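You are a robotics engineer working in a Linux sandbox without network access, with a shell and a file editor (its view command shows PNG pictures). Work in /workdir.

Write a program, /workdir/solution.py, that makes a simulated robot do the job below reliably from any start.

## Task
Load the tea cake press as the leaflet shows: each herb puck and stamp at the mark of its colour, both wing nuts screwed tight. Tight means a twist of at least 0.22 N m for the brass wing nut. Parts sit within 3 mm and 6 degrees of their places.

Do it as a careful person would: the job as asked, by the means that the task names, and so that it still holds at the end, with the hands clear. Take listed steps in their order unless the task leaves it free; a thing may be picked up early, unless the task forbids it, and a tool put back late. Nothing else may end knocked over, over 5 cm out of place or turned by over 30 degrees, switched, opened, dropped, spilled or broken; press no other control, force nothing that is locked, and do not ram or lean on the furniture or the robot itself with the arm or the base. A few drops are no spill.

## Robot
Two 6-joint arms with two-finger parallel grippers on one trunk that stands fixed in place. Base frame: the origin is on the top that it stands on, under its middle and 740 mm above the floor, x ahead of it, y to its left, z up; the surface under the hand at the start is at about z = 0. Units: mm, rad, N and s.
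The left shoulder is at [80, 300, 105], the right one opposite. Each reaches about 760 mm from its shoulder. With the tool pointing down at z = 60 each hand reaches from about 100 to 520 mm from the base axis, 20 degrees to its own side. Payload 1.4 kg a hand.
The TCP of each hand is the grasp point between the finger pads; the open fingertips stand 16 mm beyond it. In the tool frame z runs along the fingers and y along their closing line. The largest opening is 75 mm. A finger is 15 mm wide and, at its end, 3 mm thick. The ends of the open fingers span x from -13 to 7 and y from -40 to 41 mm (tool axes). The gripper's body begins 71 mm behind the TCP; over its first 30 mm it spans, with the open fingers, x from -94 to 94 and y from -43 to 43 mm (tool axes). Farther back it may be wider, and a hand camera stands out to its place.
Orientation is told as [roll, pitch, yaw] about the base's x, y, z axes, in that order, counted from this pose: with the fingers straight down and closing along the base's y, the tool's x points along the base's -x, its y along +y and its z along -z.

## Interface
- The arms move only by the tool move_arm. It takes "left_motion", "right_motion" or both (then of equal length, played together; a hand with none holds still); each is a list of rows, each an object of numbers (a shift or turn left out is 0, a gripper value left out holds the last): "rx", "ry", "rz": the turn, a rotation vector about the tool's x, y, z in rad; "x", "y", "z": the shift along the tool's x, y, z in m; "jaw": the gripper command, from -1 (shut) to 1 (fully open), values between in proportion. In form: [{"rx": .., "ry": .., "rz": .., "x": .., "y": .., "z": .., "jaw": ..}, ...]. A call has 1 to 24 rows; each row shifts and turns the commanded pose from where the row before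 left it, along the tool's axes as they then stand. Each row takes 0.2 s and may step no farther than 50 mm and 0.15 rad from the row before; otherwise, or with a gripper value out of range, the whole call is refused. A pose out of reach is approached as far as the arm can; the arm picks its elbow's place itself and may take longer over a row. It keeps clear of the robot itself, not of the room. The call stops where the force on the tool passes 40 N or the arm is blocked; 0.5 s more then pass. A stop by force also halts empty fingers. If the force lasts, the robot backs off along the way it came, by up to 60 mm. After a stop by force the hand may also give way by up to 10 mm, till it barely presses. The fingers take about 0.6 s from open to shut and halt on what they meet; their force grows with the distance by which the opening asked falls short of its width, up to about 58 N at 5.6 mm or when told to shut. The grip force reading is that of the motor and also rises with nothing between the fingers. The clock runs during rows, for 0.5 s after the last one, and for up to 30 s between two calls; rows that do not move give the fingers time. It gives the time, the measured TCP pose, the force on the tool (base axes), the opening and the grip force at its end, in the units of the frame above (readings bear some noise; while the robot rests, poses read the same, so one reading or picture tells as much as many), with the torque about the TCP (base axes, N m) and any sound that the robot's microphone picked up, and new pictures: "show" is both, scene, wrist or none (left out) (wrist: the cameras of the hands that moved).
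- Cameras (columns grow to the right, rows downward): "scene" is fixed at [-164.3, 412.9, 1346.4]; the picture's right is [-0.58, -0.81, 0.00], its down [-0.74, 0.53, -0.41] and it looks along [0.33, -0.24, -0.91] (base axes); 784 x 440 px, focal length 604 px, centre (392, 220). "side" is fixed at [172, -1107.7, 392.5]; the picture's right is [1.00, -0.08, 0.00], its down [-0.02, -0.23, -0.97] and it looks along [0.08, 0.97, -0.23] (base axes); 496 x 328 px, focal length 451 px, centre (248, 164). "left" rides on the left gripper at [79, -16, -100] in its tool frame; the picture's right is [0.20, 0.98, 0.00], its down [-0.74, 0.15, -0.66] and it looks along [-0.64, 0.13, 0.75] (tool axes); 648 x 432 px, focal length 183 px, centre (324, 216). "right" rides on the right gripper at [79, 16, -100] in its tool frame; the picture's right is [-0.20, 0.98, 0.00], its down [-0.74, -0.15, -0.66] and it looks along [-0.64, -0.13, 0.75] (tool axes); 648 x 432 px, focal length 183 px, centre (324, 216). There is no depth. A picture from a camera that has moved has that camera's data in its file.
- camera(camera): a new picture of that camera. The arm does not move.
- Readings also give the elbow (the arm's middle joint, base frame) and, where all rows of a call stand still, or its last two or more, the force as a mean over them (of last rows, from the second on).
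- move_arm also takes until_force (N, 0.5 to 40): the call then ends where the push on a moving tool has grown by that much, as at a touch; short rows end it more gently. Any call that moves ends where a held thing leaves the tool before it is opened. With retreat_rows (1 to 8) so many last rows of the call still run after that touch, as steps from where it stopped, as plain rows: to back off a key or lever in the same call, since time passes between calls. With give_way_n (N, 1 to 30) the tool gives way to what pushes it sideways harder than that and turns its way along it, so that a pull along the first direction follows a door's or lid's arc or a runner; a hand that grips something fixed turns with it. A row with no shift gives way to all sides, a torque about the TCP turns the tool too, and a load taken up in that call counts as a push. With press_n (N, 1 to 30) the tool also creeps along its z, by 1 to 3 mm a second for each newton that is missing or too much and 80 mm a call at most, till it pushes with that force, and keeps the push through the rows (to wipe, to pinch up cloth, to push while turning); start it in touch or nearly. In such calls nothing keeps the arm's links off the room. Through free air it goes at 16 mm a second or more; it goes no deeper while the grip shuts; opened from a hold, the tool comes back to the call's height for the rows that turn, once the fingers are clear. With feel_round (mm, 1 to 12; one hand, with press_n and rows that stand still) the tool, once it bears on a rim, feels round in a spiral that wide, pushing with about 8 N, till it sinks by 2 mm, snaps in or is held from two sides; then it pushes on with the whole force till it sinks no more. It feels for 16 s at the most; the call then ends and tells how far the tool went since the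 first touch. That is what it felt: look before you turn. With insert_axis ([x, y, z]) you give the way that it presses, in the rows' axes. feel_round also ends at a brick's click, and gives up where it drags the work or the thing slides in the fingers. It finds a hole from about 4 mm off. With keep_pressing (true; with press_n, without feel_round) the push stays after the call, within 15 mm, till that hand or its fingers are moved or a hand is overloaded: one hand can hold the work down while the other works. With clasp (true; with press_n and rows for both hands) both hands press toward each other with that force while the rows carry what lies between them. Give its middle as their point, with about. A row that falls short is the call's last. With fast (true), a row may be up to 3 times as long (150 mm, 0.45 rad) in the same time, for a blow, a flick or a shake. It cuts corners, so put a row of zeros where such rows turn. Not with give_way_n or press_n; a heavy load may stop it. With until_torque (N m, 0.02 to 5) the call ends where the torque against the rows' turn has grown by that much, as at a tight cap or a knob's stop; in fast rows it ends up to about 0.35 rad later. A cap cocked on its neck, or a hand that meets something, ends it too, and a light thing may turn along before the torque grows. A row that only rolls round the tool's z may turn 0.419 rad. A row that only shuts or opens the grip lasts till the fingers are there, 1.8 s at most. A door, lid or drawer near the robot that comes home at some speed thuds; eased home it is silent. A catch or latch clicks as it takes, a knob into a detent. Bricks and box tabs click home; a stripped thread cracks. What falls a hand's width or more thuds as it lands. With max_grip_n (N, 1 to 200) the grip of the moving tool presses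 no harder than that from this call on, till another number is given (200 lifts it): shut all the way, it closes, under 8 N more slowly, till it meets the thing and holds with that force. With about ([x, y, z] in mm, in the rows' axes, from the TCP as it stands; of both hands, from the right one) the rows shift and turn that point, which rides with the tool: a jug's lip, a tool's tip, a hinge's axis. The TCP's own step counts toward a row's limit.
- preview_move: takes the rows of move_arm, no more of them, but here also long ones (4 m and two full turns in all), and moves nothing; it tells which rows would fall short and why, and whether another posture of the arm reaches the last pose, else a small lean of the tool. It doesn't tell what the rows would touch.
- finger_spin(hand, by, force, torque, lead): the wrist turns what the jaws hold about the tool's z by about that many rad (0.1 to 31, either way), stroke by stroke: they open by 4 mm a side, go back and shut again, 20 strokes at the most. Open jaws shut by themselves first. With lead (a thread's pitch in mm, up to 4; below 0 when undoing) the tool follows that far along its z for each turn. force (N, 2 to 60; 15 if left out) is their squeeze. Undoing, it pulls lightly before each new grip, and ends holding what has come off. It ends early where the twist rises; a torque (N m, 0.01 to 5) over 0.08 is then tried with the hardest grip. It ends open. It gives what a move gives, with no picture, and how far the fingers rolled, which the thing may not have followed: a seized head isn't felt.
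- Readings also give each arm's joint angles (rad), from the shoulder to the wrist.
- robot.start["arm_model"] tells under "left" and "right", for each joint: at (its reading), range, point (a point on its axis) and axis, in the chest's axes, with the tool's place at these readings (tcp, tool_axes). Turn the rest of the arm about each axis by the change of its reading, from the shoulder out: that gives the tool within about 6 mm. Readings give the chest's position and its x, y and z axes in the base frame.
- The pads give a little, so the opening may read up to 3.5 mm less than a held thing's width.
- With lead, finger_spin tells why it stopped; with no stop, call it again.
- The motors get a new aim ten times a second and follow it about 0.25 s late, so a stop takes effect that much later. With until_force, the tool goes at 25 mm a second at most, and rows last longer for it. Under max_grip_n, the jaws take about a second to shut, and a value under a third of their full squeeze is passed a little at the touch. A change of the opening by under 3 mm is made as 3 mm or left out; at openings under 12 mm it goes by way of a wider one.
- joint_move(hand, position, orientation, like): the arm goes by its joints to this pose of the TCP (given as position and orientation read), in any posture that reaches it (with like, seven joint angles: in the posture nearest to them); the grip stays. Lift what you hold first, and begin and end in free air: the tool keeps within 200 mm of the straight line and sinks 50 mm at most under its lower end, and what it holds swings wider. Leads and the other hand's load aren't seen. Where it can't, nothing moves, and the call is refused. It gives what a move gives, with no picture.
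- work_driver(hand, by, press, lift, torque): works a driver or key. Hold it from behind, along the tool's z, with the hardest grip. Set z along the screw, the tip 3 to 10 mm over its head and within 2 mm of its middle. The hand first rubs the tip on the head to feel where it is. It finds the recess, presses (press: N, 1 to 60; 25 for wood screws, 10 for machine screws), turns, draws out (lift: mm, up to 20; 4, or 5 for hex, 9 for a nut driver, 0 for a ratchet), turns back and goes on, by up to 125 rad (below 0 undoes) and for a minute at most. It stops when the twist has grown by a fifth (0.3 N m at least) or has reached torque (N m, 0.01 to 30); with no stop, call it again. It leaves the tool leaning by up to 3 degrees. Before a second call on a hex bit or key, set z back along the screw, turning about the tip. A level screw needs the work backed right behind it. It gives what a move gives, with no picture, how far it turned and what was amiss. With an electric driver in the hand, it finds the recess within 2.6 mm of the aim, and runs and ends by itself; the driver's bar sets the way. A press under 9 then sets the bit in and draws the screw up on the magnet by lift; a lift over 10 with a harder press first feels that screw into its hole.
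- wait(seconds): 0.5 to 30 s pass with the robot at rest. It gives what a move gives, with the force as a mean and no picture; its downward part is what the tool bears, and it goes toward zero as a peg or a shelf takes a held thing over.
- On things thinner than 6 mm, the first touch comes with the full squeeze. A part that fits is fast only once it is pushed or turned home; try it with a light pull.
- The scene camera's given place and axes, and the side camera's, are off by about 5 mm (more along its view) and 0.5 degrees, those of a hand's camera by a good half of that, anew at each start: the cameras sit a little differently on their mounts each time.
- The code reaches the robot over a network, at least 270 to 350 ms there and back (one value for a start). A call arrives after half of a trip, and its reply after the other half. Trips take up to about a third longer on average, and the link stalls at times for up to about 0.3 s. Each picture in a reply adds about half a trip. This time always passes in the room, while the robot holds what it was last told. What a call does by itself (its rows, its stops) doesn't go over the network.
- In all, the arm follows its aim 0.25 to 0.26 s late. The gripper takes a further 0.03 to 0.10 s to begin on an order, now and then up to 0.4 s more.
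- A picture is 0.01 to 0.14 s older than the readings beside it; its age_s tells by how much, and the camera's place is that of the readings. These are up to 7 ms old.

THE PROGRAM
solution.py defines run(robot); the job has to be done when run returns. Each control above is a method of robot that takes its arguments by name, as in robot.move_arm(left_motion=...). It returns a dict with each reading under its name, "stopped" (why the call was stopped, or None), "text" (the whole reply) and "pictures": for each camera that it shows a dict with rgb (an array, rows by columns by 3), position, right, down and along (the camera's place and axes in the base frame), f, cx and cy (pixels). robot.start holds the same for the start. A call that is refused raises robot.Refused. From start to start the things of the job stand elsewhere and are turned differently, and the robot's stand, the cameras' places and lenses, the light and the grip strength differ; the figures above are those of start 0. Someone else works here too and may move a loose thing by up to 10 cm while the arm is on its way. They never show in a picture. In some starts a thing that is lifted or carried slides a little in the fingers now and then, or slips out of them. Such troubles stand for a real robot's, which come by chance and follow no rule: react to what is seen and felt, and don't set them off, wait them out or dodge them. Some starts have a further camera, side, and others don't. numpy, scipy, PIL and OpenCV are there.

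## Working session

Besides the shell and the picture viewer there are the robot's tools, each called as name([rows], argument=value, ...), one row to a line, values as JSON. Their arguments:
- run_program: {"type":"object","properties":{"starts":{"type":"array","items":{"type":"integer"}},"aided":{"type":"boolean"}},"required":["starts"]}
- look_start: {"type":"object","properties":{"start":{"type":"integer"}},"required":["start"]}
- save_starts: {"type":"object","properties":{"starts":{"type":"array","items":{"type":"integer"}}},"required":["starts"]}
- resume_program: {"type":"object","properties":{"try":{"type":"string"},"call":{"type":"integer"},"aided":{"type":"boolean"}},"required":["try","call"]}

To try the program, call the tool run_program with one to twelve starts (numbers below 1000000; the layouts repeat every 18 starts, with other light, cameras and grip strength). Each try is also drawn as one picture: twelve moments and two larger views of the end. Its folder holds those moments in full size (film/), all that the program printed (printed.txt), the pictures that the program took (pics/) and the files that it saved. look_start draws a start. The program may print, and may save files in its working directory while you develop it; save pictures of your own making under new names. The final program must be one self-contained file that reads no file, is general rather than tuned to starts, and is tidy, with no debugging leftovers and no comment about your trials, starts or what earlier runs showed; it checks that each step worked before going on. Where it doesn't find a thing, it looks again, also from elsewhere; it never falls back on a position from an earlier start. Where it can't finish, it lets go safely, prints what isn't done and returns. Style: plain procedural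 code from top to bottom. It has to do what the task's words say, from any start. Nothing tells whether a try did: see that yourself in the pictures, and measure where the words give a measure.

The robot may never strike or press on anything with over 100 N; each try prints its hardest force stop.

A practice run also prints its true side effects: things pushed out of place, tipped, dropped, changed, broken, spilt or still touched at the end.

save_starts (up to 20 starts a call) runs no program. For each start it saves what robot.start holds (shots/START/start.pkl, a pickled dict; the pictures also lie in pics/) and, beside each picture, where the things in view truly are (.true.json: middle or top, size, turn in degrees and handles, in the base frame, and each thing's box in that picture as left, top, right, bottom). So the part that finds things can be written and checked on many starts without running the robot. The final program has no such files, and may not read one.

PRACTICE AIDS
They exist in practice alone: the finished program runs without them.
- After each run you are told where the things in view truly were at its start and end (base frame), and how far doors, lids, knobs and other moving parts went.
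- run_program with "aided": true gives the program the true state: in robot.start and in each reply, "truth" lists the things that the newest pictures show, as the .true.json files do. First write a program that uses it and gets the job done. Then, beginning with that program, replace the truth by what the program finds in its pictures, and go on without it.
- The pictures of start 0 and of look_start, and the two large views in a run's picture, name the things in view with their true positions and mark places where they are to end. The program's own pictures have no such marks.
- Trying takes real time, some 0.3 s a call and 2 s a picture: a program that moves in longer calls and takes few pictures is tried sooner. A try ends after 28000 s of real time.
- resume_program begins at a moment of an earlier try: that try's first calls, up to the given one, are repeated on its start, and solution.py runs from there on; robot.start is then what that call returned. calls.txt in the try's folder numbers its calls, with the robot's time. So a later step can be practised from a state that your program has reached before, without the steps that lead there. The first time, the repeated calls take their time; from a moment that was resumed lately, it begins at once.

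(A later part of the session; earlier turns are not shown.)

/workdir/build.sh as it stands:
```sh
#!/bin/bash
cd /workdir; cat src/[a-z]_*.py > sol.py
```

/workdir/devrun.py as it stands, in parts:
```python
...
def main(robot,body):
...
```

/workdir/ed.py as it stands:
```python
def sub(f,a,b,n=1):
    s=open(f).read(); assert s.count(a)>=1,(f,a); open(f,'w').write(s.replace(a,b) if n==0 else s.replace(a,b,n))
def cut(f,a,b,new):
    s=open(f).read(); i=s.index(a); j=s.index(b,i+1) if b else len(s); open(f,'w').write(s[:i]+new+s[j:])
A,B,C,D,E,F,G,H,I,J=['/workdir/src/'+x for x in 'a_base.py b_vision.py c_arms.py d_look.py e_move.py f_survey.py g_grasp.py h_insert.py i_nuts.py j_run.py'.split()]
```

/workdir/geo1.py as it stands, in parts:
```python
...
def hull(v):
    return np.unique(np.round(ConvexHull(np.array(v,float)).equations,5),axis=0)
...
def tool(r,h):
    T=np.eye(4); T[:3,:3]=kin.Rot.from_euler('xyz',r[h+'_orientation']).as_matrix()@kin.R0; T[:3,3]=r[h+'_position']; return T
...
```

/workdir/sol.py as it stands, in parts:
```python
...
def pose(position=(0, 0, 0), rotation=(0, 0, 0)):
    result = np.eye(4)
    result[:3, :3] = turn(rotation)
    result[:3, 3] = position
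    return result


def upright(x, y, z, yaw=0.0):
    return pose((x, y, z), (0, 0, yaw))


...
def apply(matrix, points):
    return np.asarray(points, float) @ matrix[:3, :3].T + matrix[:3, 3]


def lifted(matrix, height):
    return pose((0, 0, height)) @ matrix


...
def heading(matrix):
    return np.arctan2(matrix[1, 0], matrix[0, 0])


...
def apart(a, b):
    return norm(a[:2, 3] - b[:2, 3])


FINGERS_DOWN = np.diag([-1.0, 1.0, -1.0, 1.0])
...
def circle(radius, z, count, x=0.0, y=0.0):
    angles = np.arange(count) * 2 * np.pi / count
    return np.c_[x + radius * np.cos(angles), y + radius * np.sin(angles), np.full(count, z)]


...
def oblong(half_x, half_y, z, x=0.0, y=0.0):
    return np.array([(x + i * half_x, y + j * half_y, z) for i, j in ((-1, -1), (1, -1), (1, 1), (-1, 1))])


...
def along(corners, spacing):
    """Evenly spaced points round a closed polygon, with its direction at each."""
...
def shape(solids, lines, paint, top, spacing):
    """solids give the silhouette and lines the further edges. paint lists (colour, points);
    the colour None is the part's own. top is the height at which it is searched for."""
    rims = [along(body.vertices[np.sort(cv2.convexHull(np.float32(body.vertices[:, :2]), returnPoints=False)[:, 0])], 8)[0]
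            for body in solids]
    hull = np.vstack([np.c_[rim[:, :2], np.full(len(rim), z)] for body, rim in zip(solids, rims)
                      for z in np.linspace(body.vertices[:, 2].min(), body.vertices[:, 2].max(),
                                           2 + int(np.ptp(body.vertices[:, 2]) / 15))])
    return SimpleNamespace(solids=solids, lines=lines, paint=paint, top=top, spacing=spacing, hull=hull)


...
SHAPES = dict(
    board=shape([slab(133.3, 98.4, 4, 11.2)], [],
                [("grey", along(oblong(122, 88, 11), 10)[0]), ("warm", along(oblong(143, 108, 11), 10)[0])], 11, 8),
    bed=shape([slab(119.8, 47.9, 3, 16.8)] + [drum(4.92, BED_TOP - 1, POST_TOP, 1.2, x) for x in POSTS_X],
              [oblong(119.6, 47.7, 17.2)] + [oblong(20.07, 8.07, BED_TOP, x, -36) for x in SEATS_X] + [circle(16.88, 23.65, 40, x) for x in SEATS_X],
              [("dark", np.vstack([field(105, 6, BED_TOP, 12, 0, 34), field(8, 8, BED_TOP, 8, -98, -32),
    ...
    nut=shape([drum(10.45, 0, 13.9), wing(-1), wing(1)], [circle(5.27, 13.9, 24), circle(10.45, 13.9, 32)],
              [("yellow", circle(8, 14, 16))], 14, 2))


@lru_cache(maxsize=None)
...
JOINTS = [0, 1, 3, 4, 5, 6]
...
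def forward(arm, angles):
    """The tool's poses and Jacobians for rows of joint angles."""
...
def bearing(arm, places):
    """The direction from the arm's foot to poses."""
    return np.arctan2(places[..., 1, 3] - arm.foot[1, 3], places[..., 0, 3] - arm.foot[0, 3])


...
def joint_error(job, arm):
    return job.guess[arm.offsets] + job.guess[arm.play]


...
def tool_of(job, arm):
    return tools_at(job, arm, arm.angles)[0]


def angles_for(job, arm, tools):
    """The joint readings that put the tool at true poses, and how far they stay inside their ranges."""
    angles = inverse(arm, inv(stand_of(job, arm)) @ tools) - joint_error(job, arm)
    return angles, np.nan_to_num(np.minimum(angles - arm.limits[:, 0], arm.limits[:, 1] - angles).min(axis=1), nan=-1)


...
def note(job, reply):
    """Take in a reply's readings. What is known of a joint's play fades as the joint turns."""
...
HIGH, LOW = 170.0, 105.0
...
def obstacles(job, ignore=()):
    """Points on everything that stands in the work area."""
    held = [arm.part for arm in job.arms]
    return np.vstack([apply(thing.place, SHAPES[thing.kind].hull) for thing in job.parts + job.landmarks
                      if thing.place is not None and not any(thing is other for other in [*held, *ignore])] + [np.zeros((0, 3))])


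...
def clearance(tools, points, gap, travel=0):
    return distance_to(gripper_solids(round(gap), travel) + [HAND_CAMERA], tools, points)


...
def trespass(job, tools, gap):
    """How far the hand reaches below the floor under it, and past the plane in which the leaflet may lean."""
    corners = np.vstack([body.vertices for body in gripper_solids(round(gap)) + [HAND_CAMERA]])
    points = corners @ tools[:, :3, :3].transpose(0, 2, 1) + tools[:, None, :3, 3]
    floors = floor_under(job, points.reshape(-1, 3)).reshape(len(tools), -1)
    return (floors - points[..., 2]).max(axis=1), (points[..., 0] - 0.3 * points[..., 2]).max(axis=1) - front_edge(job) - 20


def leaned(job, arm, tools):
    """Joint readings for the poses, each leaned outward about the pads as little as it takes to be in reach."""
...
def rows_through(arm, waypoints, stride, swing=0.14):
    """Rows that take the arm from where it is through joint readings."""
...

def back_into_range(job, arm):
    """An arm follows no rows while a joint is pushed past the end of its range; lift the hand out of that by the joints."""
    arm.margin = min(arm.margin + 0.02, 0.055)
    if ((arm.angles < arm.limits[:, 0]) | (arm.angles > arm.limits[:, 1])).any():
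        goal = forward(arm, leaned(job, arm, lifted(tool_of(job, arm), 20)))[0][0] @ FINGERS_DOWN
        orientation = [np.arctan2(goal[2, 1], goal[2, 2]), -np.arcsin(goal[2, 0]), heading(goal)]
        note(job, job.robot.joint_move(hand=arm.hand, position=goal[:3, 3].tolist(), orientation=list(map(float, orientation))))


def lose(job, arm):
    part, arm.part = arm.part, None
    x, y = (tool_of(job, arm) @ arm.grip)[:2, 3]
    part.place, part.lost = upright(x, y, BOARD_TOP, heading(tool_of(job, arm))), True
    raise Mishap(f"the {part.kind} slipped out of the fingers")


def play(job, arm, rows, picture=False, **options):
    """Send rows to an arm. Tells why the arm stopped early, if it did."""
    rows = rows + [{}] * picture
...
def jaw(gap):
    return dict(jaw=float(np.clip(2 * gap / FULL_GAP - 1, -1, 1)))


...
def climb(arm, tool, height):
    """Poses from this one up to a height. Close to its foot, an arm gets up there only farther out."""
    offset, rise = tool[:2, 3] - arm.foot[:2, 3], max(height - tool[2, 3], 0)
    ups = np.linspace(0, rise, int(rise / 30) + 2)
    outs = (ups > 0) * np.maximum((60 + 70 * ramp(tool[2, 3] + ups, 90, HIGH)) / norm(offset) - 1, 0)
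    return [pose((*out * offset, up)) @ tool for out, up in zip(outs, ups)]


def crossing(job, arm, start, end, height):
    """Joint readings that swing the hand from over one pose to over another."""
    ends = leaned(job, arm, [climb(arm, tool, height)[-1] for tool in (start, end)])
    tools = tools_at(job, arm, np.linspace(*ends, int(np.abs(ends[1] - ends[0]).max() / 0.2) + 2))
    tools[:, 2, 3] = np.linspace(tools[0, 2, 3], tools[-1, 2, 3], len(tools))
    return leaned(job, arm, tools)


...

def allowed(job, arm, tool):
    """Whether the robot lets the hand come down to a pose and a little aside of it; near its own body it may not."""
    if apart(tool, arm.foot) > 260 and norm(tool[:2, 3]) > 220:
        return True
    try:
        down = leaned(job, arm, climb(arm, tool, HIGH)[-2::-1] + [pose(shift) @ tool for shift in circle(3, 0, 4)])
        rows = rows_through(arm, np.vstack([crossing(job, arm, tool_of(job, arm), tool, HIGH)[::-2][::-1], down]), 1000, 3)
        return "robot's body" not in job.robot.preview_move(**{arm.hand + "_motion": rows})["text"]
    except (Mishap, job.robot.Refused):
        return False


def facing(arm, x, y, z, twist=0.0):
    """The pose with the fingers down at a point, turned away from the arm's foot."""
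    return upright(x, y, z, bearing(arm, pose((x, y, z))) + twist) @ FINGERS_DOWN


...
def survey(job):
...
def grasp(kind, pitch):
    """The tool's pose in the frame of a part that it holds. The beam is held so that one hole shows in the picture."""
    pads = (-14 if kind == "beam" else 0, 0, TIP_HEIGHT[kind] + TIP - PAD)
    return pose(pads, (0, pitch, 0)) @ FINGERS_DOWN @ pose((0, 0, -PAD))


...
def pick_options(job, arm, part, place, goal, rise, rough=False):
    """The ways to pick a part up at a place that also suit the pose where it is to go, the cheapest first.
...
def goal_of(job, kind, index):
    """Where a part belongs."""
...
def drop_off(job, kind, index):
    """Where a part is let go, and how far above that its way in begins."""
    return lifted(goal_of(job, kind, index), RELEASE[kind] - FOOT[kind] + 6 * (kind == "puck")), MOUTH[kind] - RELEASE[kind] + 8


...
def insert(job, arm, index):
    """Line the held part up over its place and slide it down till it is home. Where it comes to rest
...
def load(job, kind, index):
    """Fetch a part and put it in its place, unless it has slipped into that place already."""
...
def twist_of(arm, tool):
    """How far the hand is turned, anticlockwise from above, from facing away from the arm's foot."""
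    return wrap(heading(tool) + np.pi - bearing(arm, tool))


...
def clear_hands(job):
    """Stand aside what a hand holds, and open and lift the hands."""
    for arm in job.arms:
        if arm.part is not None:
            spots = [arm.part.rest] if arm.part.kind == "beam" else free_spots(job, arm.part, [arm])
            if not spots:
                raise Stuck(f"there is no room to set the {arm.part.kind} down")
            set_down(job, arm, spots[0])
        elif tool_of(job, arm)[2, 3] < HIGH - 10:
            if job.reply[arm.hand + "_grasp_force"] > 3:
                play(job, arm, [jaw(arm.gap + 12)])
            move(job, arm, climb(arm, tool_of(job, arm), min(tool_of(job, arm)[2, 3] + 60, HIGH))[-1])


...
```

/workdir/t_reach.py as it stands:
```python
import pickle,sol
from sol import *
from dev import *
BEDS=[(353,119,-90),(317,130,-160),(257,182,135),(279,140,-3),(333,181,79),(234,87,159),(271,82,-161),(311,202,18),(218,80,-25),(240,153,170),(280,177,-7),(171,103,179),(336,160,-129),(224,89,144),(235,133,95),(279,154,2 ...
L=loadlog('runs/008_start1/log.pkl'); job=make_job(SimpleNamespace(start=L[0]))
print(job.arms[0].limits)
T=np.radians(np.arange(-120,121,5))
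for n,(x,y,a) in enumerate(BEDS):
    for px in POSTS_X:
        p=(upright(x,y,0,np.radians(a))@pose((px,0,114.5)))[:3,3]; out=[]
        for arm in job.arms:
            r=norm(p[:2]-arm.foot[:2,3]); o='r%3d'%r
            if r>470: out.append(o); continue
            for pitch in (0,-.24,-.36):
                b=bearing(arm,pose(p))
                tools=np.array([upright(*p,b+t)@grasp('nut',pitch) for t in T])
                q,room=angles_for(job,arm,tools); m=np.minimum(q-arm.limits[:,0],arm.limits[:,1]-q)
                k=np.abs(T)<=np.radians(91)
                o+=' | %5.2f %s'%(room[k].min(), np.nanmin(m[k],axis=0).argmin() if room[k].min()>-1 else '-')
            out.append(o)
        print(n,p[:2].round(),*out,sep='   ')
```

View /workdir/v/a.png

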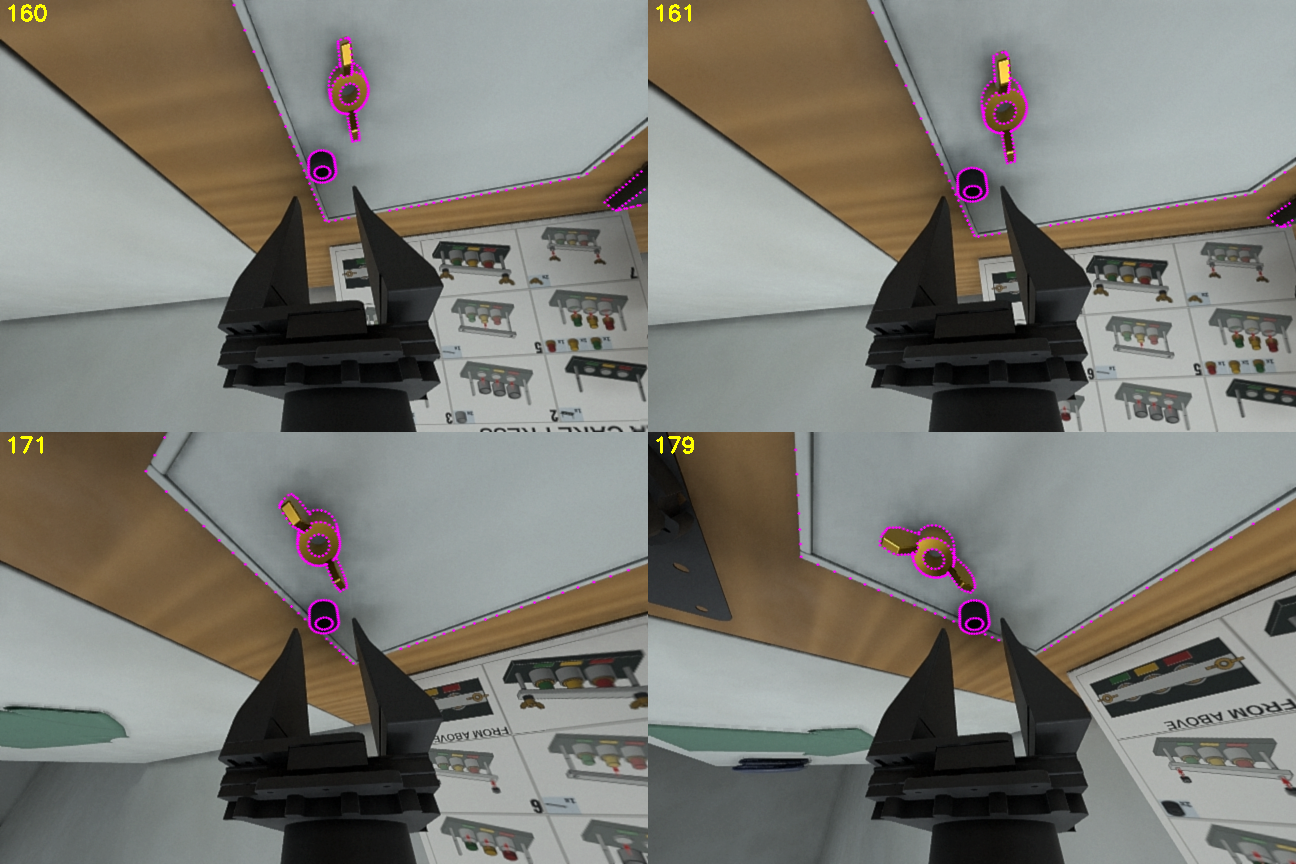

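```bash
cd /workdir && cat > t_x.py <<'P'
import sys,pickle,sol
from sol import *
L=pickle.load(open('runs/027_start114/log.pkl','rb')); by={r['call'][0]:r for r in L}
job=pickle.loads(by[158]['job'])
part=[p for p in job.parts if p.kind=='collar' and not p.seated][0]; arm=job.arms[1]
print(part.place[:3,3],[ (l.kind,l.place[:3,3].round(1),np.degrees(heading(l.place))) for l in job.landmarks])
for l in job.landmarks: print(apply(inv(l.place),part.place[:3,3]))
o=pick_options(job,arm,part,part.place,*drop_off(job,'collar',1))
for x in o[:8]:
    print(round(x.cost,2),np.round(x.way,2),x.gap,clearance([x.tool],obstacles(job,[part]),x.gap,int(x.gap-22)),trespass(job,x.tool[None],x.gap))
print(SHAPES['board'].hull[:5],len(SHAPES['board'].hull),np.unique(SHAPES['board'].hull[:,2]))
P
python t_x.py
```

```text
[ 244.09113064 -271.51969489    7.11909027] [('bed', array([263.6,  86. ,   0. ]), np.float64(-161.10600723913663)), ('board', array([ 226.1, -155. ,    0. ]), np.float64(93.38146671955751)), ('board', array([233.3, 412. ,   0. ]), np.float64(90.22210129719203))]
[134.21891753 331.95876096   7.11909027]
[-117.40751088  -11.03953522    7.11909027]
[-683.52627669   -8.12261515    7.11909027]
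2.03 [-0.24  0.17] 40.0 [11.94271292] (array([-1.24599535]), array([-114.03071388]))
2.08 [-0.24  0.  ] 40.0 [16.46882361] (array([-1.24599535]), array([-120.7695346]))
2.13 [-0.24  6.11] 40.0 [20.19035299] (array([-1.24599535]), array([-116.26822556]))
2.18 [-0.24  5.93] 40.0 [23.00625823] (array([-1.24599535]), array([-111.09529425]))
2.23 [-0.24  5.76] 40.0 [24.81638099] (array([-1.24599535]), array([-108.54654686]))
2.28 [-0.12  0.17] 40.0 [14.1938322] (array([-1.88410911]), array([-100.8221374]))
2.28 [-0.24  5.59] 40.0 [25.56572161] (array([-1.24599535]), array([-108.69942581]))
2.33 [-0.12  0.  ] 40.0 [18.82401585] (array([-1.88410911]), array([-107.34118292]))
[[-129.28619268  -98.4           4.        ]
 [-121.25857803  -98.4           4.        ]
 [-113.23096338  -98.4           4.        ]
 [-105.20334873  -98.4           4.        ]
 [ -97.17573408  -98.4           4.        ]] 298 [ 4.  11.2]
```

```bash
cd /workdir && python - <<'P'
from ed import *
cut(A,'    rims = [along(body.vertices[np.sort','    return SimpleNamespace(solids=solids, lines','''    hull = []
    for corners in (body.vertices for body in solids):
        rim = along(corners[cv2.convexHull(np.float32(corners[:, :2]), returnPoints=False)[:, 0]] * (1, 1, 0), 6)[0]
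        hull += [rim + (0, 0, z) for z in np.linspace(corners[:, 2].min(), corners[:, 2].max(), 2 + int(np.ptp(corners[:, 2]) / 15))]
''')
sub(A,'spacing=spacing, hull=hull)','spacing=spacing, hull=np.vstack(hull))')
sub(A,'''[("yellow", circle(8, 14, 16))], 14, 2))
''','''[("yellow", circle(8, 14, 16))], 14, 2))
SHAPES["board"].hull = np.vstack([along(oblong(133.3 - inset, 98.4 - inset, 11.2), 6)[0] for inset in (0, 4)])
''')
P
./build.sh; python t_x.py; python -c "
from sol import *
print({k:len(v.hull) for k,v in SHAPES.items()})"; grep -n "STEP\|MISHAP" runs/027_start101/trace.txt | tail -12
```

```text
[ 244.09113064 -271.51969489    7.11909027] [('bed', array([263.6,  86. ,   0. ]), np.float64(-161.10600723913663)), ('board', array([ 226.1, -155. ,    0. ]), np.float64(93.38146671955751)), ('board', array([233.3, 412. ,   0. ]), np.float64(90.22210129719203))]
[134.21891753 331.95876096   7.11909027]
[-117.40751088  -11.03953522    7.11909027]
[-683.52627669   -8.12261515    7.11909027]
4.37 [-0.12  1.57] 40.0 [5.25003765] (array([-1.88410911]), array([-145.06386641]))
4.62 [-0.12  4.71] 40.0 [4.8492577] (array([-1.88410911]), array([-146.2117257]))
4.68 [-0.24  1.57] 40.0 [5.63899031] (array([-1.24599535]), array([-141.13672834]))
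4.76 [-0.12  1.57] 31.0 [5.40679891] (array([-1.88410911]), array([-145.06386641]))
5.02 [-0.12  4.71] 31.0 [4.98347374] (array([-1.88410911]), array([-146.2117257]))
5.04 [0.   4.71] 40.0 [4.59274334] (array([-2.61909027]), array([-143.01041724]))
5.05 [-0.24  4.71] 40.0 [4.92593103] (array([-1.24599535]), array([-145.70081376]))
5.08 [-0.24  1.57] 31.0 [5.79222803] (array([-1.24599535]), array([-141.13672834]))
[[-130.29090909  -98.4          11.2       ]
 [-124.27272727  -98.4          11.2       ]
 [-118.25454545  -98.4          11.2       ]
 [-112.23636364  -98.4          11.2       ]
 [-106.21818182  -98.4          11.2       ]] 303 [11.2]
{'board': 303, 'bed': 318, 'ring': 92, 'puck': 54, 'stamp': 78, 'beam': 174, 'collar': 22, 'nut': 56}
405:134 STEP placing beam 1 305.10
441:148 STEP placing collar 1 336.60
485:162 STEP placing collar 2 368.50
541:184 STEP screwing on nut 1 421.70
697:280 STEP screwing on nut 2 655.90
709:316 MISHAP the right arm cannot reach there
723:386 MISHAP the nut slipped out of the fingers
775:409 MISHAP the nut is not on its post
791:493 MISHAP the left arm was stopped on its way (out of reach)
795:571 MISHAP the left arm cannot reach there
799:647 MISHAP the left arm was stopped on its way (out of reach)
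804:724 MISHAP the left arm was stopped on its way (out of reach)
```

```bash
cd /workdir && awk '/STEP screwing on nut 2/{f=1} f' runs/027_start101/trace.txt | grep -v "landmark\|^[0-9]* part" | cut -c1-200 | head -110
```

```text
280 STEP screwing on nut 2 655.90
281 > move_arm left 21  [192.9 460.3 170.1] F [0.6 1.2 1.9] Mz 0.01 gap 59.70 0.00 
282 > move_arm right 23  [186.4 -62.5 174.4] F [-0.5 -1.6 -0.9] Mz -0.01 gap 75.00 0.20 
283 > move_arm left 4  [200.9 440.0 169.9] F [0.9 0.6 0.6] Mz 0.00 gap 74.60 0.10 
284 > move_arm right 8  [198.1 -194.2 173.3] F [0.6 0.4 0.4] Mz 0.00 gap 75.00 0.00 
284 candidate nut None 0.62 1.00 1.00 [143.0 -263.6 -0.8] True True 0.95
284 plans inf
316 relay [242.0 -24.0 8.0] 5.70
316 MISHAP the right arm cannot reach there
316 plans inf
380 relay [242.0 -24.0 8.0] 8.01
381 > move_arm right 10  [143.2 -266.9 64.2] F [0.7 -0.2 0.8] Mz 0.03 gap 38.90 0.00 
382 > move_arm right 2  [147.3 -267.1 44.6] F [-0.5 0.9 1.8] Mz -0.02 gap 38.90 0.00 
383 > move_arm right 2  [146.0 -267.9 29.6] F [-1.1 0.6 0.5] Mz 0.02 gap 38.90 0.00 
384 > move_arm right 1 {'max_grip_n': 58} [146.0 -267.7 29.4] F [-0.3 0.2 0.7] Mz -0.03 gap 19.60 57.50 
384 gripped nut 19.60 [0.1 -0.1 0.2 | -0.1 -0.0 0.1]
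385 > move_arm right 2  [146.9 -267.6 49.6] F [0.7 -0.2 -2.9] Mz -0.02 gap 19.60 57.80 
386 > move_arm right 20  [244.3 -119.9 151.7] F [0.0 0.1 -0.3] Mz -0.02 gap 0.00 44.80 stopped in row 12 (right hand): the held thing left the tool; the commanded pose is now the measured one heard: t
386 MISHAP the nut slipped out of the fingers
387 > move_arm right 1  [244.3 -119.8 151.7] F [-0.4 0.4 -0.3] Mz 0.01 gap 12.10 0.10 
388 > move_arm right 1  [244.0 -120.3 170.3] F [-3.5 -1.3 -1.9] Mz -0.02 gap 12.10 0.10 
389 > move_arm right 11  [213.3 -113.5 172.7] F [1.7 1.2 1.3] Mz -0.04 gap 74.50 0.10 
389 candidate nut None 0.55 1.00 1.00 [295.0 -154.2 10.5] True True 0.95
389 plans 3.47
390 > move_arm right 20  [192.3 -472.6 170.8] F [0.8 -1.6 0.4] Mz -0.03 gap 74.50 0.10 
391 > move_arm left 24  [437.5 111.1 123.0] F [-3.1 1.8 -1.2] Mz 0.02 gap 38.80 0.10 
392 > move_arm left 13  [295.1 -156.9 74.7] F [0.6 -4.5 0.6] Mz 0.00 gap 38.80 0.00 
393 > move_arm left 2  [289.7 -160.7 60.9] F [-0.3 6.6 -1.0] Mz -0.02 gap 38.80 0.20 
394 > move_arm left 2  [287.8 -161.0 37.2] F [0.6 -0.2 1.4] Mz 0.00 gap 38.80 0.10 
395 > move_arm left 1  [286.6 -160.4 32.6] F [-1.2 4.4 -0.9] Mz -0.02 gap 38.80 0.10 
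396 > move_arm left 1  [287.7 -160.8 35.3] F [-0.1 -1.6 0.4] Mz 0.00 gap 38.80 0.00 
397 > move_arm left 1 {'max_grip_n': 58} [288.1 -160.4 35.4] F [1.1 -3.8 1.6] Mz -0.03 gap 18.90 57.60 
397 gripped nut 18.90 [1.0 -0.4 -0.2 | -0.4 -0.1 0.1]
398 > move_arm left 2  [287.5 -160.5 55.1] F [-0.7 0.4 -1.2] Mz 0.02 gap 18.90 57.70 
400 > move_arm left 24  [162.6 42.8 172.8] F [0.8 -0.4 -1.1] Mz -0.04 gap 18.90 57.70 
401 > move_arm left 18  [71.2 107.5 155.7] F [0.8 0.1 0.0] Mz 0.00 gap 18.90 57.50 
401 held nut 0.31 1.00 0.73 [-1.8 -0.3 -0.1 | 0.2 -0.2 0.4]
401 slid nut 0.39 [-3.3 -0.0 5.4 | 0.1 -1.1 16.0]
401 ERR [0.8 -0.9 25.8 | -0.3 -0.7 0.1]
402 > move_arm left 2  [70.6 107.9 146.4] F [0.0 -0.3 1.2] Mz 0.04 gap 18.90 58.50 
402 held nut 0.30 1.00 0.73 [-1.6 -0.3 -0.3 | 0.1 -0.1 0.1]
402 slid nut 0.39 [-3.4 0.0 4.9 | 0.1 0.5 15.8]
402 ERR [0.9 -0.0 16.6 | -0.1 -0.0 -0.2]
403 > move_arm left 2  [69.7 106.6 145.8] F [0.0 0.7 0.2] Mz -0.01 gap 18.90 58.00 
403 held nut 0.29 1.00 0.73 [-1.7 -0.2 -0.2 | 0.2 -0.3 0.3]
403 slid nut 0.29 [-3.5 -0.3 -4.7 | 0.3 -2.6 -2.5]
403 ERR [-0.3 -0.6 16.1 | -0.1 -0.1 0.2]
404 > move_arm left 3 {'until_force': 12} [68.2 106.4 137.3] F [0.3 0.6 5.0] Mz 0.01 gap 18.70 58.00 
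404 held nut 0.34 1.00 0.71 [-2.0 0.3 0.3 | -0.1 -0.5 0.5]
404 slid nut 0.41 [-1.5 0.3 3.7 | 0.1 -6.7 1.9]
404 ERR [-2.4 1.4 8.3 | -0.1 0.5 0.3]
404 inserted 2.77 -0.20 [0.0 0.0 0.0]
405 > move_arm left 1  [67.5 106.6 137.1] F [0.4 2.1 7.3] Mz 0.00 gap 18.70 58.50 
406 > move_arm left 24 {'until_torque': 0.25} [62.3 107.9 135.3] F [-0.4 -1.2 4.7] Mz 0.04 gap 18.70 58.00  left hand out of reach, approached as far as the arm can: row 23 (row 23: the arm would meet
407 > joint_move left 0 {'position': [62.68993671212196, 110.36476791856438, 155.71082045384907], 'orientation': [0.09193223467815258, 0.10588975872166194, -1.93832978651395]} [62.5 110.4 155.1] F [1.
408 > move_arm left 1  [62.5 110.3 155.5] F [0.6 -0.7 0.2] Mz 0.03 gap 59.80 0.10 
409 > move_arm left 2 {'fast': True} [62.2 110.4 155.3] F [0.1 1.9 -1.7] Mz 0.00 gap 59.80 0.00 
409 nut 0.04 [3.1 -1.2 0.8 | 0.0 0.0 -5.7] [107.5 3.4 114.3] 0.88
409 nut 0.05 [-0.0 -3.5 -0.0 | 0.0 -0.0 6.3] [108.2 -1.3 113.4] 0.88
409 MISHAP the nut is not on its post
410 > move_arm left 1  [62.7 111.1 171.9] F [-0.3 0.7 -0.3] Mz -0.01 gap 59.80 0.10 
411 > move_arm left 9  [67.5 111.0 173.0] F [-0.1 -1.1 0.6] Mz 0.01 gap 74.80 0.10 
411 sits nut 0.05 1.00 [-1.0 -0.0 -1.0 | -0.1 0.0 4.9]
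412 > move_arm left 17  [68.2 108.1 173.7] F [0.3 -0.4 -0.7] Mz -0.01 gap 74.80 0.00 
412 sits nut 0.05 1.00 [-0.2 -0.9 -0.1 | 0.1 -0.0 1.2]
413 > move_arm left 11  [34.8 107.0 173.5] F [0.2 2.2 -0.5] Mz 0.00 gap 74.80 0.00 
414 > move_arm left 7  [-13.5 141.6 174.3] F [0.5 1.3 -1.5] Mz -0.02 gap 74.80 0.20 
414 candidate nut None 0.65 1.00 0.88 [6.8 240.6 2.4] True True 0.67
421 plans inf
492 relay [266.0 468.0 8.0] 4.33
493 > move_arm left 24  [-4.7 232.4 157.0] F [-0.5 0.0 1.4] Mz 0.01 gap 38.80 0.00  left hand out of reach, approached as far as the arm can: row 20 (row 20: the arm would meet the robot's body; short
493 MISHAP the left arm was stopped on its way (out of reach)
494 > move_arm left 2  [-29.8 204.7 173.2] F [0.2 0.3 -1.2] Mz 0.01 gap 38.80 0.10 
501 plans inf
571 relay [266.0 468.0 8.0] 8.33
571 MISHAP the left arm cannot reach there
578 plans inf
646 relay [266.0 468.0 8.0] 8.26
647 > move_arm left 18  [1.5 237.1 142.2] F [0.4 -0.7 0.4] Mz 0.03 gap 38.80 0.10  left hand out of reach, approached as far as the arm can: row 7 (row 7: the arm would meet the robot's body; short by
647 MISHAP the left arm was stopped on its way (out of reach)
648 > move_arm left 2  [-27.2 205.3 171.6] F [2.0 -0.8 -1.3] Mz -0.05 gap 38.80 0.10 
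655 plans inf
723 relay [266.0 468.0 8.0] 11.63
724 > move_arm left 16  [2.7 235.7 139.4] F [-0.3 0.1 2.3] Mz 0.06 gap 38.80 0.00  left hand out of reach, approached as far as the arm can: row 5 (row 5: the arm would meet the robot's body; short by
724 MISHAP the left arm was stopped on its way (out of reach)
725 > move_arm left 2  [-27.3 201.9 175.5] F [1.4 -0.5 -1.6] Mz -0.03 gap 38.80 0.10 
726 > move_arm left 18  [192.1 459.8 168.5] F [2.2 1.4 1.8] Mz 0.03 gap 38.80 0.00 
```

```bash
cd /workdir && grep "^406 >\|^493 >\|^386 >" runs/027_start101/trace.txt; python t_crop.py 027_start101:381 027_start101:382 027_start101:389:n 027_start101:392 027_start101:393 027_start101:393:n 027_start101:401 027_start101:401:n 027_start101:403 027_start101:403:n 027_start101:404 027_start101:404:n
```

```text
386 > move_arm right 20  [244.3 -119.9 151.7] F [0.0 0.1 -0.3] Mz -0.02 gap 0.00 44.80 stopped in row 12 (right hand): the held thing left the tool; the commanded pose is now the measured one heard: thud
406 > move_arm left 24 {'until_torque': 0.25} [62.3 107.9 135.3] F [-0.4 -1.2 4.7] Mz 0.04 gap 18.70 58.00  left hand out of reach, approached as far as the arm can: row 23 (row 23: the arm would meet the robot's body; short by 1.0 mm and 0.087 rad)
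493 > move_arm left 24  [-4.7 232.4 157.0] F [-0.5 0.0 1.4] Mz 0.01 gap 38.80 0.00  left hand out of reach, approached as far as the arm can: row 20 (row 20: the arm would meet the robot's body; short by 4.0 mm and 0.035 rad)
```

View /workdir/v/a.png

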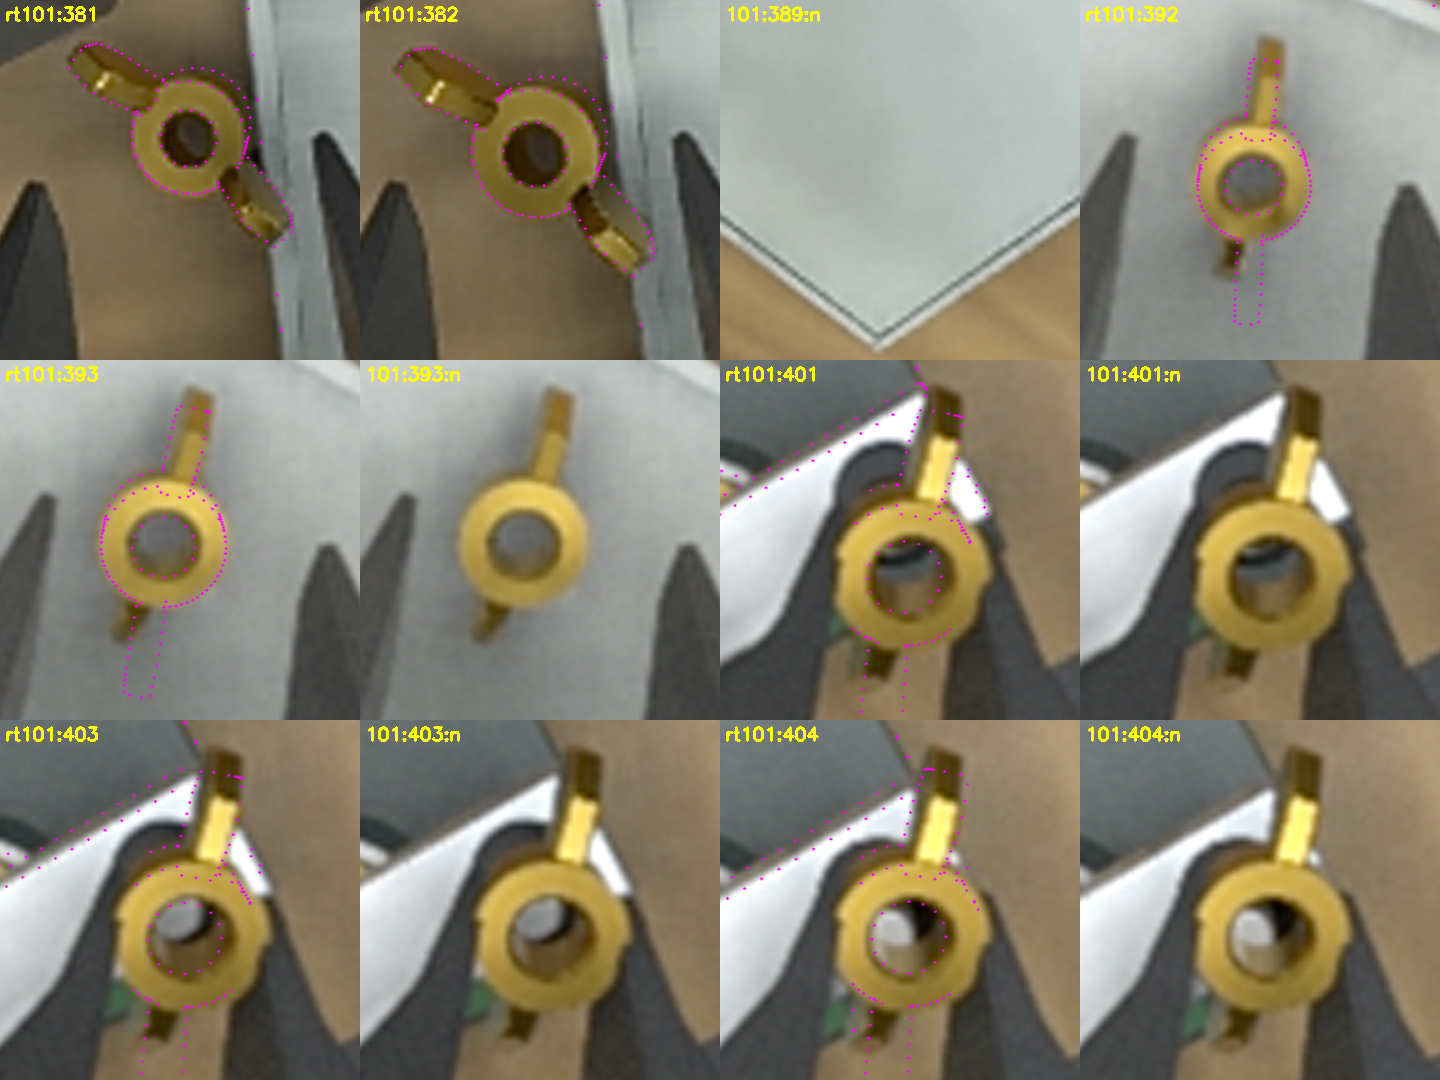

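```bash
cd /workdir && cat > t_x.py <<'P'
import sys,pickle,sol
from sol import *
np.set_printoptions(precision=3,suppress=True,linewidth=150)
L=pickle.load(open('runs/027_start101/log.pkl','rb')); by={r['call'][0]:r for r in L}
job=pickle.loads(by[407]['job']); arm=job.arms[0]
print(arm.limits.T)
for n in range(400,410): print(n,np.array(by[n]['left_joint angles'])[JOINTS], by[n]['left_orientation'])
print(arm.angles, twist_of(arm,tool_of(job,arm)), job.bed.place[:3,3], joint_error(job,arm))
print(by[406]['text'])
L=pickle.load(open('runs/026_start65/log.pkl','rb')); 
A=np.array([np.array(r['left_joint angles'])[JOINTS] for r in L[-70:] if 'left_joint angles' in r]); print(A.min(0),A.max(0))
print(pickle.loads(L[-1]['job']).bed.place[:3,3])
P
python t_x.py; grep -c "out of reach" runs/02[5-7]*/trace.txt; cat t_lay.py
```

```text
[[-2.583 -1.536  0.035 -1.536  0.035 -2.059]
 [ 3.019  2.059  3.054  1.536  3.107  2.059]]
400 [1.121 0.051 1.573 1.363 1.527 0.281] [-0.085, -0.138, -0.838]
401 [ 0.972 -0.553  2.215  1.375  1.203  1.857] [0.0, 0.382, 0.866]
402 [ 0.963 -0.559  2.257  1.344  1.192  1.85 ] [0.007, 0.391, 0.869]
403 [ 0.974 -0.559  2.262  1.335  1.192  1.861] [0.005, 0.393, 0.865]
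404 [ 0.97  -0.565  2.304  1.299  1.176  1.857] [0.011, 0.406, 0.869]
405 [ 0.972 -0.569  2.307  1.297  1.176  1.859] [0.007, 0.408, 0.866]
406 [ 1.693  0.089  1.778  1.545  1.658 -0.253] [0.016, 0.284, -1.957]
407 [ 1.709 -0.08   1.81   1.496  1.684 -0.23 ] [0.091, 0.108, -1.939]
408 [ 1.709 -0.08   1.808  1.497  1.682 -0.23 ] [0.09, 0.107, -1.939]
409 [ 1.705 -0.079  1.806  1.499  1.682 -0.209] [0.091, 0.106, -1.914]
[ 1.694  0.089  1.779  1.545  1.66  -0.256] -0.41679532934660735 [168.644 107.49    0.   ] [ 0.007  0.015  0.013 -0.008  0.015 -0.012]
clock: 786.0
left_position: [62.3, 107.9, 135.3]
left_orientation: [0.016, 0.284, -1.957]
left_wrist_force: [-0.4, -1.2, 4.7]
left_moment: [0.0, 0.01, 0.04]
left_finger_gap: 18.7
left_grasp_force: 58.0
left_joint angles: [1.693, 0.089, 0.0, 1.778, 1.545, 1.658, -0.253]
left_elbow: [54.9, 257.0, 368.2]
left hand out of reach, approached as far as the arm can: row 23 (row 23: the arm would meet the robot's body; short by 1.0 mm and 0.087 rad)
right_position: [192.3, -472.7, 170.9]
right_orientation: [-0.014, -0.005, -0.883]
right_wrist_force: [0.0, -0.4, -1.1]
right_moment: [0.0, -0.03, 0.02]
right_finger_gap: 74.5
right_grasp_force: 0.1
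right_joint angles: [-0.902, -0.033, 0.0, 1.674, 1.494, 1.585, -0.019]
right_elbow: [67.2, -308.9, 369.1]
left joints allow a turn about the tool's z of: [0.698, -1.745]
chest position: [0.0, -0.0, 105.1]
chest axes: [[1.0, 0.0, 0.0], [0.0, 1.0, 0.0], [0.0, 0.0, 1.0]]
[-0.913 -0.363  1.709  1.079  1.302 -1.4  ] [1.649 0.08  2.096 1.506 1.794 1.756]
[176.137 102.223   0.   ]
runs/025_start44/trace.txt:2
runs/025_start46/trace.txt:0
runs/025_start48/trace.txt:0
runs/025_start49/trace.txt:0
runs/025_start50/trace.txt:0
runs/025_start51/trace.txt:0
runs/025_start52/trace.txt:0
runs/025_start53/trace.txt:0
runs/025_start54/trace.txt:0
runs/025_start57/trace.txt:0
runs/025_start59/trace.txt:0
runs/025_start65/trace.txt:0
runs/026_start44/trace.txt:3
runs/026_start65/trace.txt:0
runs/027_start101/trace.txt:7
runs/027_start114/trace.txt:0
import json,glob,numpy as np
for n in range(18):
    seen={}
    for f in glob.glob(f'shots/{n}/**/*.true.json',recursive=True):
        d=json.load(open(f)); d=d if isinstance(d,list) else d.get('things',d)
        for t in d: seen[t['name']+str(np.round(np.array(t['centre'][:2])/4))]=t
    o=[]
    for t in seen.values():
        k=t['name'].split()[-1]
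        if k not in 'ring puck stamp beam collar nut'.split(): continue
        x,y=t['centre'][:2]; r=min(np.hypot(x-60,y-300),np.hypot(x-60,y+300)); r0=np.hypot(x,y)
        if r<175 or r0<160 or t['tilt']>3: o.append(f"{k}({x},{y}) r{r:.0f} t{r0:.0f} y{t['yaw']} tilt{t['tilt']}")
    print(n,len(seen),'; '.join(o))
```

```bash
cd /workdir && cat > t_x.py <<'P'
import json,glob,numpy as np
for n in range(18):
    for f in glob.glob(f'shots/{n}/**/*.true.json',recursive=True):
        d=json.load(open(f)); d=d if isinstance(d,list) else d.get('things',d)
        b=[t for t in d if 'bed' in t['name']]
        if b:
            b=b[0]; a=np.radians(b['yaw']); P=[np.array(b['centre'][:2])+s*102*np.array([np.cos(a),np.sin(a)]) for s in(-1,1)]
            print(n,b['centre'][:2],b['yaw'],[(p.round().tolist(),'t%.0f'%np.hypot(*p),'f%.0f'%min(np.hypot(p[0]-60,abs(p[1])-300),999)) for p in P]); break
P
python t_x.py; grep -n "pitch\|NUT_HOLD" t_nut*.py t_probe.py t_reach.py | head -20; cat t_probe.py | head -40
```

```text
0 [353.0, 119.0] -90.0 [([353.0, 221.0], 't416', 'f303'), ([353.0, 17.0], 't353', 'f407')]
1 [317.0, 130.0] -160.0 [([413.0, 165.0], 't445', 'f378'), ([221.0, 95.0], 't241', 'f261')]
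2 [257.0, 182.0] 135.0 [([329.0, 110.0], 't347', 'f330'), ([185.0, 254.0], 't314', 'f133')]
3 [279.0, 140.0] -3.0 [([177.0, 145.0], 't229', 'f194'), ([381.0, 135.0], 't404', 'f361')]
4 [333.0, 181.0] 79.0 [([314.0, 81.0], 't324', 'f335'), ([352.0, 281.0], 't451', 'f293')]
5 [234.0, 87.0] 159.0 [([329.0, 50.0], 't333', 'f367'), ([139.0, 124.0], 't186', 'f193')]
6 [271.0, 82.0] -161.0 [([367.0, 115.0], 't385', 'f359'), ([175.0, 49.0], 't181', 'f276')]
7 [311.0, 202.0] 18.0 [([214.0, 170.0], 't274', 'f201'), ([408.0, 234.0], 't470', 'f354')]
8 [218.0, 80.0] -25.0 [([126.0, 123.0], 't176', 'f189'), ([310.0, 37.0], 't313', 'f363')]
9 [240.0, 153.0] 170.0 [([340.0, 135.0], 't366', 'f325'), ([140.0, 171.0], 't220', 'f152')]
10 [280.0, 177.0] -7.0 [([179.0, 189.0], 't260', 'f162'), ([381.0, 165.0], 't415', 'f349')]
11 [171.0, 103.0] 179.0 [([273.0, 101.0], 't291', 'f291'), ([69.0, 105.0], 't125', 'f195')]
12 [336.0, 160.0] -129.0 [([400.0, 239.0], 't466', 'f346'), ([272.0, 81.0], 't284', 'f305')]
13 [224.0, 89.0] 144.0 [([307.0, 29.0], 't308', 'f366'), ([141.0, 149.0], 't205', 'f172')]
14 [235.0, 133.0] 95.0 [([244.0, 31.0], 't246', 'f326'), ([226.0, 235.0], 't326', 'f179')]
15 [279.0, 154.0] 26.0 [([187.0, 109.0], 't217', 'f229'), ([371.0, 199.0], 't421', 'f327')]
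16 [215.0, 135.0] 142.0 [([295.0, 72.0], 't304', 'f328'), ([135.0, 198.0], 't239', 'f127')]
17 [228.0, 106.0] -32.0 [([141.0, 160.0], 't214', 'f162'), ([315.0, 52.0], 't319', 'f355')]
t_reach.py:14:            for pitch in (0,-.24,-.36):
t_reach.py:16:                tools=np.array([upright(*p,b+t)@grasp('nut',pitch) for t in T])
import pickle,re
from sol import *
from dev import *
from collections import Counter
out,arms=pickle.load(open('runs/023_start11/probe.pkl','rb')); arm=arms[0]
print(Counter((o[0],re.sub(r'[\d.]+','#',o[3].split('\n')[0].split('(row')[-1].split(';')[0])) for o in out).most_common(12))
D=[]
for tag,h,way,t in out:
    m=re.search(r'\(row (\d+): ([^;]*); short by ([\d.]+) mm',t)
    T=forward(arm,way)[0]
    if not m: D.append((tag,None,way[-1],T[-1])); continue
    k=int(m[1])-1
    if k<6 or 'body' not in m[2]: continue
    L=norm(T[k,:3,3]-T[k-1,:3,3]); f=1-float(m[3])/L; q=way[k-1]+f*(way[k]-way[k-1])
    D.append((tag,'hit',q,forward(arm,q)[0][0]))
pickle.dump((D,arm),open('v/probe.pkl','wb'))
for tag in('foot','trunk'):
    R=[]
    for t,hit,q,T in D:
        if t!=tag: continue
        c=arm.foot[:2,3] if tag=='foot' else np.zeros(2)
        tw=np.degrees(wrap(heading(T)+np.pi-bearing(arm,T))); tilt=np.degrees(tilt_of(T@FINGERS_DOWN))
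        if tilt<3: R.append((tw,T[2,3],norm(T[:2,3]-c),hit is not None))
    R=np.array(R); print(tag,len(R),R[:,3].mean())
    for lo in range(-120,120,20):
        s=R[(R[:,0]>=lo)&(R[:,0]<lo+20)]; s=s[np.argsort(s[:,1])]
        print(lo,' '.join('%d:%d%s'%(z,r,'' if h else '*') for _,z,r,h in s))
```

```bash
cd /workdir && python - <<'P'
from ed import *
cut(E,'def back_into_range','def lose(','''def back_into_range(job, arm):
    """An arm follows no rows while a joint is pushed past the end of its range; lift the hand out of that by the joints."""
    arm.margin = min(arm.margin + 0.02, 0.055)
    if ((arm.angles < arm.limits[:, 0]) | (arm.angles > arm.limits[:, 1])).any():
        if arm.part is None:
            loosen(job, arm)
        goal = forward(arm, leaned(job, arm, lifted(tool_of(job, arm), 20)))[0][0] @ FINGERS_DOWN
        orientation = [np.arctan2(goal[2, 1], goal[2, 2]), -np.arcsin(goal[2, 0]), heading(goal)]
        note(job, job.robot.joint_move(hand=arm.hand, position=goal[:3, 3].tolist(), orientation=list(map(float, orientation))))


def loosen(job, arm):
    """Open the fingers a little if they squeeze something."""
    if job.reply[arm.hand + "_grasp_force"] > 3:
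        note(job, job.robot.move_arm(**{arm.hand + "_motion": [jaw(arm.gap + 12)]}))


''')
sub(J,'''            if job.reply[arm.hand + "_grasp_force"] > 3:
                play(job, arm, [jaw(arm.gap + 12)])
''','''            loosen(job, arm)
''')
cut(E,'def allowed','def facing','''def allowed(job, arm, tool, onward=()):
    """Whether the robot lets the hand come down to a pose, a little aside of it and on through further poses;
    near its own body it may not."""
    if apart(tool, arm.foot) > 260 and norm(tool[:2, 3]) > 220:
        return True
    try:
        down = leaned(job, arm, [*climb(arm, tool, HIGH)[-2::-1], *(pose(shift) @ tool for shift in circle(3, 0, 4)), *onward])
        rows = rows_through(arm, np.vstack([crossing(job, arm, tool_of(job, arm), tool, HIGH)[::-2][::-1], down]), 1000, 3)
        return "robot's body" not in job.robot.preview_move(**{arm.hand + "_motion": rows})["text"]
    except (Mishap, job.robot.Refused):
        return False


''')
P
./build.sh; cat > solution.py <<'P'
import sys
sys.path.insert(0,'/workdir')
import devrun,sol
from sol import *
def body(job):
    survey(job)
    arm=job.arms[0]
    for idx in (0,1):
      g=goal_of(job,'nut',idx)
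      if norm(g[:2,3])>200: continue
      print(g[:3,3])
      for sh in (0,4,8,12):
        for pitch in (-.36,-.24,-.12,0,.12):
            p=g[:3,3]*1.0; p[:2]*=1-sh/norm(p[:2])
            tools=[upright(*p,bearing(arm,g)+t)@grasp('nut',pitch) for t in np.linspace(1.87,-1.57,8)]
            room=angles_for(job,arm,np.array(tools))[1]
            print(sh,pitch,allowed(job,arm,tools[0],tools[1:]),room.round(2))
def run(robot): devrun.main(robot,body)
P
```

```text
(no output)
```

run_program(starts=[101], aided=true)

```text
start 101: the program ran to its end; ended at 34 s after 24 calls; force stops 0; side effects: none; picture: runs/028_start101/film.png
truly, at the start (base frame, mm): press bed middle [171.0, 103.0, 59.0], turned 179.0 degrees; mould ring middle [208.0, 464.0, 25.0], turned -101.0 degrees; hawthorn puck middle [247.0, 287.0, 16.0], turned -101.0 degrees; red stamp middle [286.0, -140.0, 27.0], turned -98.0 degrees; mould ring middle [202.0, 400.0, 25.0], turned 154.0 degrees; chrysanthemum puck middle [278.0, 450.0, 16.0], turned -101.0 degrees; yellow stamp middle [304.0, -202.0, 27.0], turned 108.0 degrees; mould ring middle [177.0, 300.0, 25.0], turned -101.0 degrees; mint puck middle [262.0, 369.0, 16.0], turned -101.0 degrees; green stamp middle [306.0, -44.0, 27.0], turned -18.0 degrees; press beam middle [323.0, 357.0, 15.0], turned -101.0 degrees; black collar middle [156.0, -145.0, 15.0], turned -50.0 degrees; black collar middle [245.0, -234.0, 15.0], turned -67.0 degrees; brass wing nut middle [202.0, -83.0, 20.0], turned -139.0 degrees; brass wing nut middle [144.0, -269.0, 14.0], turned 36.0 degrees; press leaflet middle [503.0, -133.0, 133.0], turned -91.0 degrees
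truly, at the end (base frame, mm): press bed middle [171.0, 103.0, 59.0], turned 179.0 degrees; mould ring middle [208.0, 464.0, 25.0], turned -101.0 degrees; hawthorn puck middle [247.0, 287.0, 16.0], turned -101.0 degrees; red stamp middle [286.0, -140.0, 27.0], turned -98.0 degrees; mould ring middle [202.0, 400.0, 25.0], turned 154.0 degrees; chrysanthemum puck middle [278.0, 450.0, 16.0], turned -101.0 degrees; yellow stamp middle [304.0, -202.0, 27.0], turned 108.0 degrees; mould ring middle [177.0, 300.0, 25.0], turned -101.0 degrees; mint puck middle [262.0, 369.0, 16.0], turned -101.0 degrees; green stamp middle [306.0, -44.0, 27.0], turned -18.0 degrees; press beam middle [323.0, 357.0, 15.0], turned -101.0 degrees; black collar middle [156.0, -145.0, 15.0], turned -50.0 degrees; black collar middle [245.0, -234.0, 15.0], turned -67.0 degrees; brass wing nut middle [202.0, -83.0, 20.0], turned -139.0 degrees; brass wing nut middle [144.0, -269.0, 14.0], turned 36.0 degrees; stamp board middle [237.0, -133.0, 6.0], turned -98.0 degrees
[ 70.25 110.71 106.  ]
0 -0.36 True [0.03 0.17 0.32 0.42 0.45 0.39 0.26 0.11]
0 -0.24 True [0.08 0.19 0.29 0.35 0.37 0.33 0.25 0.14]
0 -0.12 True [0.12 0.19 0.24 0.28 0.28 0.27 0.22 0.16]
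0 0 True [0.15 0.18 0.19 0.2  0.2  0.2  0.19 0.17]
0 0.12 True [0.17 0.16 0.14 0.12 0.12 0.13 0.15 0.17]
4 -0.36 True [0.03 0.18 0.32 0.43 0.45 0.4  0.27 0.12]
4 -0.24 True [0.08 0.19 0.29 0.35 0.37 0.34 0.25 0.15]
4 -0.12 True [0.12 0.19 0.25 0.28 0.29 0.27 0.23 0.17]
4 0 True [0.16 0.18 0.2  0.2  0.2  0.2  0.19 0.17]
4 0.12 True [0.18 0.16 0.14 0.13 0.12 0.13 0.15 0.17]
8 -0.36 True [0.03 0.18 0.33 0.43 0.46 0.41 0.28 0.12]
8 -0.24 True [0.08 0.19 0.29 0.36 0.38 0.34 0.26 0.15]
8 -0.12 True [0.13 0.19 0.25 0.28 0.29 0.27 0.23 0.17]
8 0 True [0.16 0.18 0.2  0.2  0.21 0.2  0.19 0.18]
8 0.12 False [0.18 0.17 0.14 0.13 0.12 0.13 0.15 0.17]
12 -0.36 True [0.03 0.18 0.33 0.44 0.47 0.41 0.29 0.13]
12 -0.24 True [0.08 0.19 0.29 0.36 0.38 0.35 0.27 0.16]
12 -0.12 True [0.13 0.19 0.25 0.28 0.29 0.28 0.24 0.18]
12 0 True [0.16 0.19 0.2  0.21 0.21 0.2  0.2  0.18]
12 0.12 False [0.19 0.17 0.15 0.13 0.12 0.13 0.15 0.18]
calls 24 pics 7 real 38 s cpu 10 clock 23.9
```

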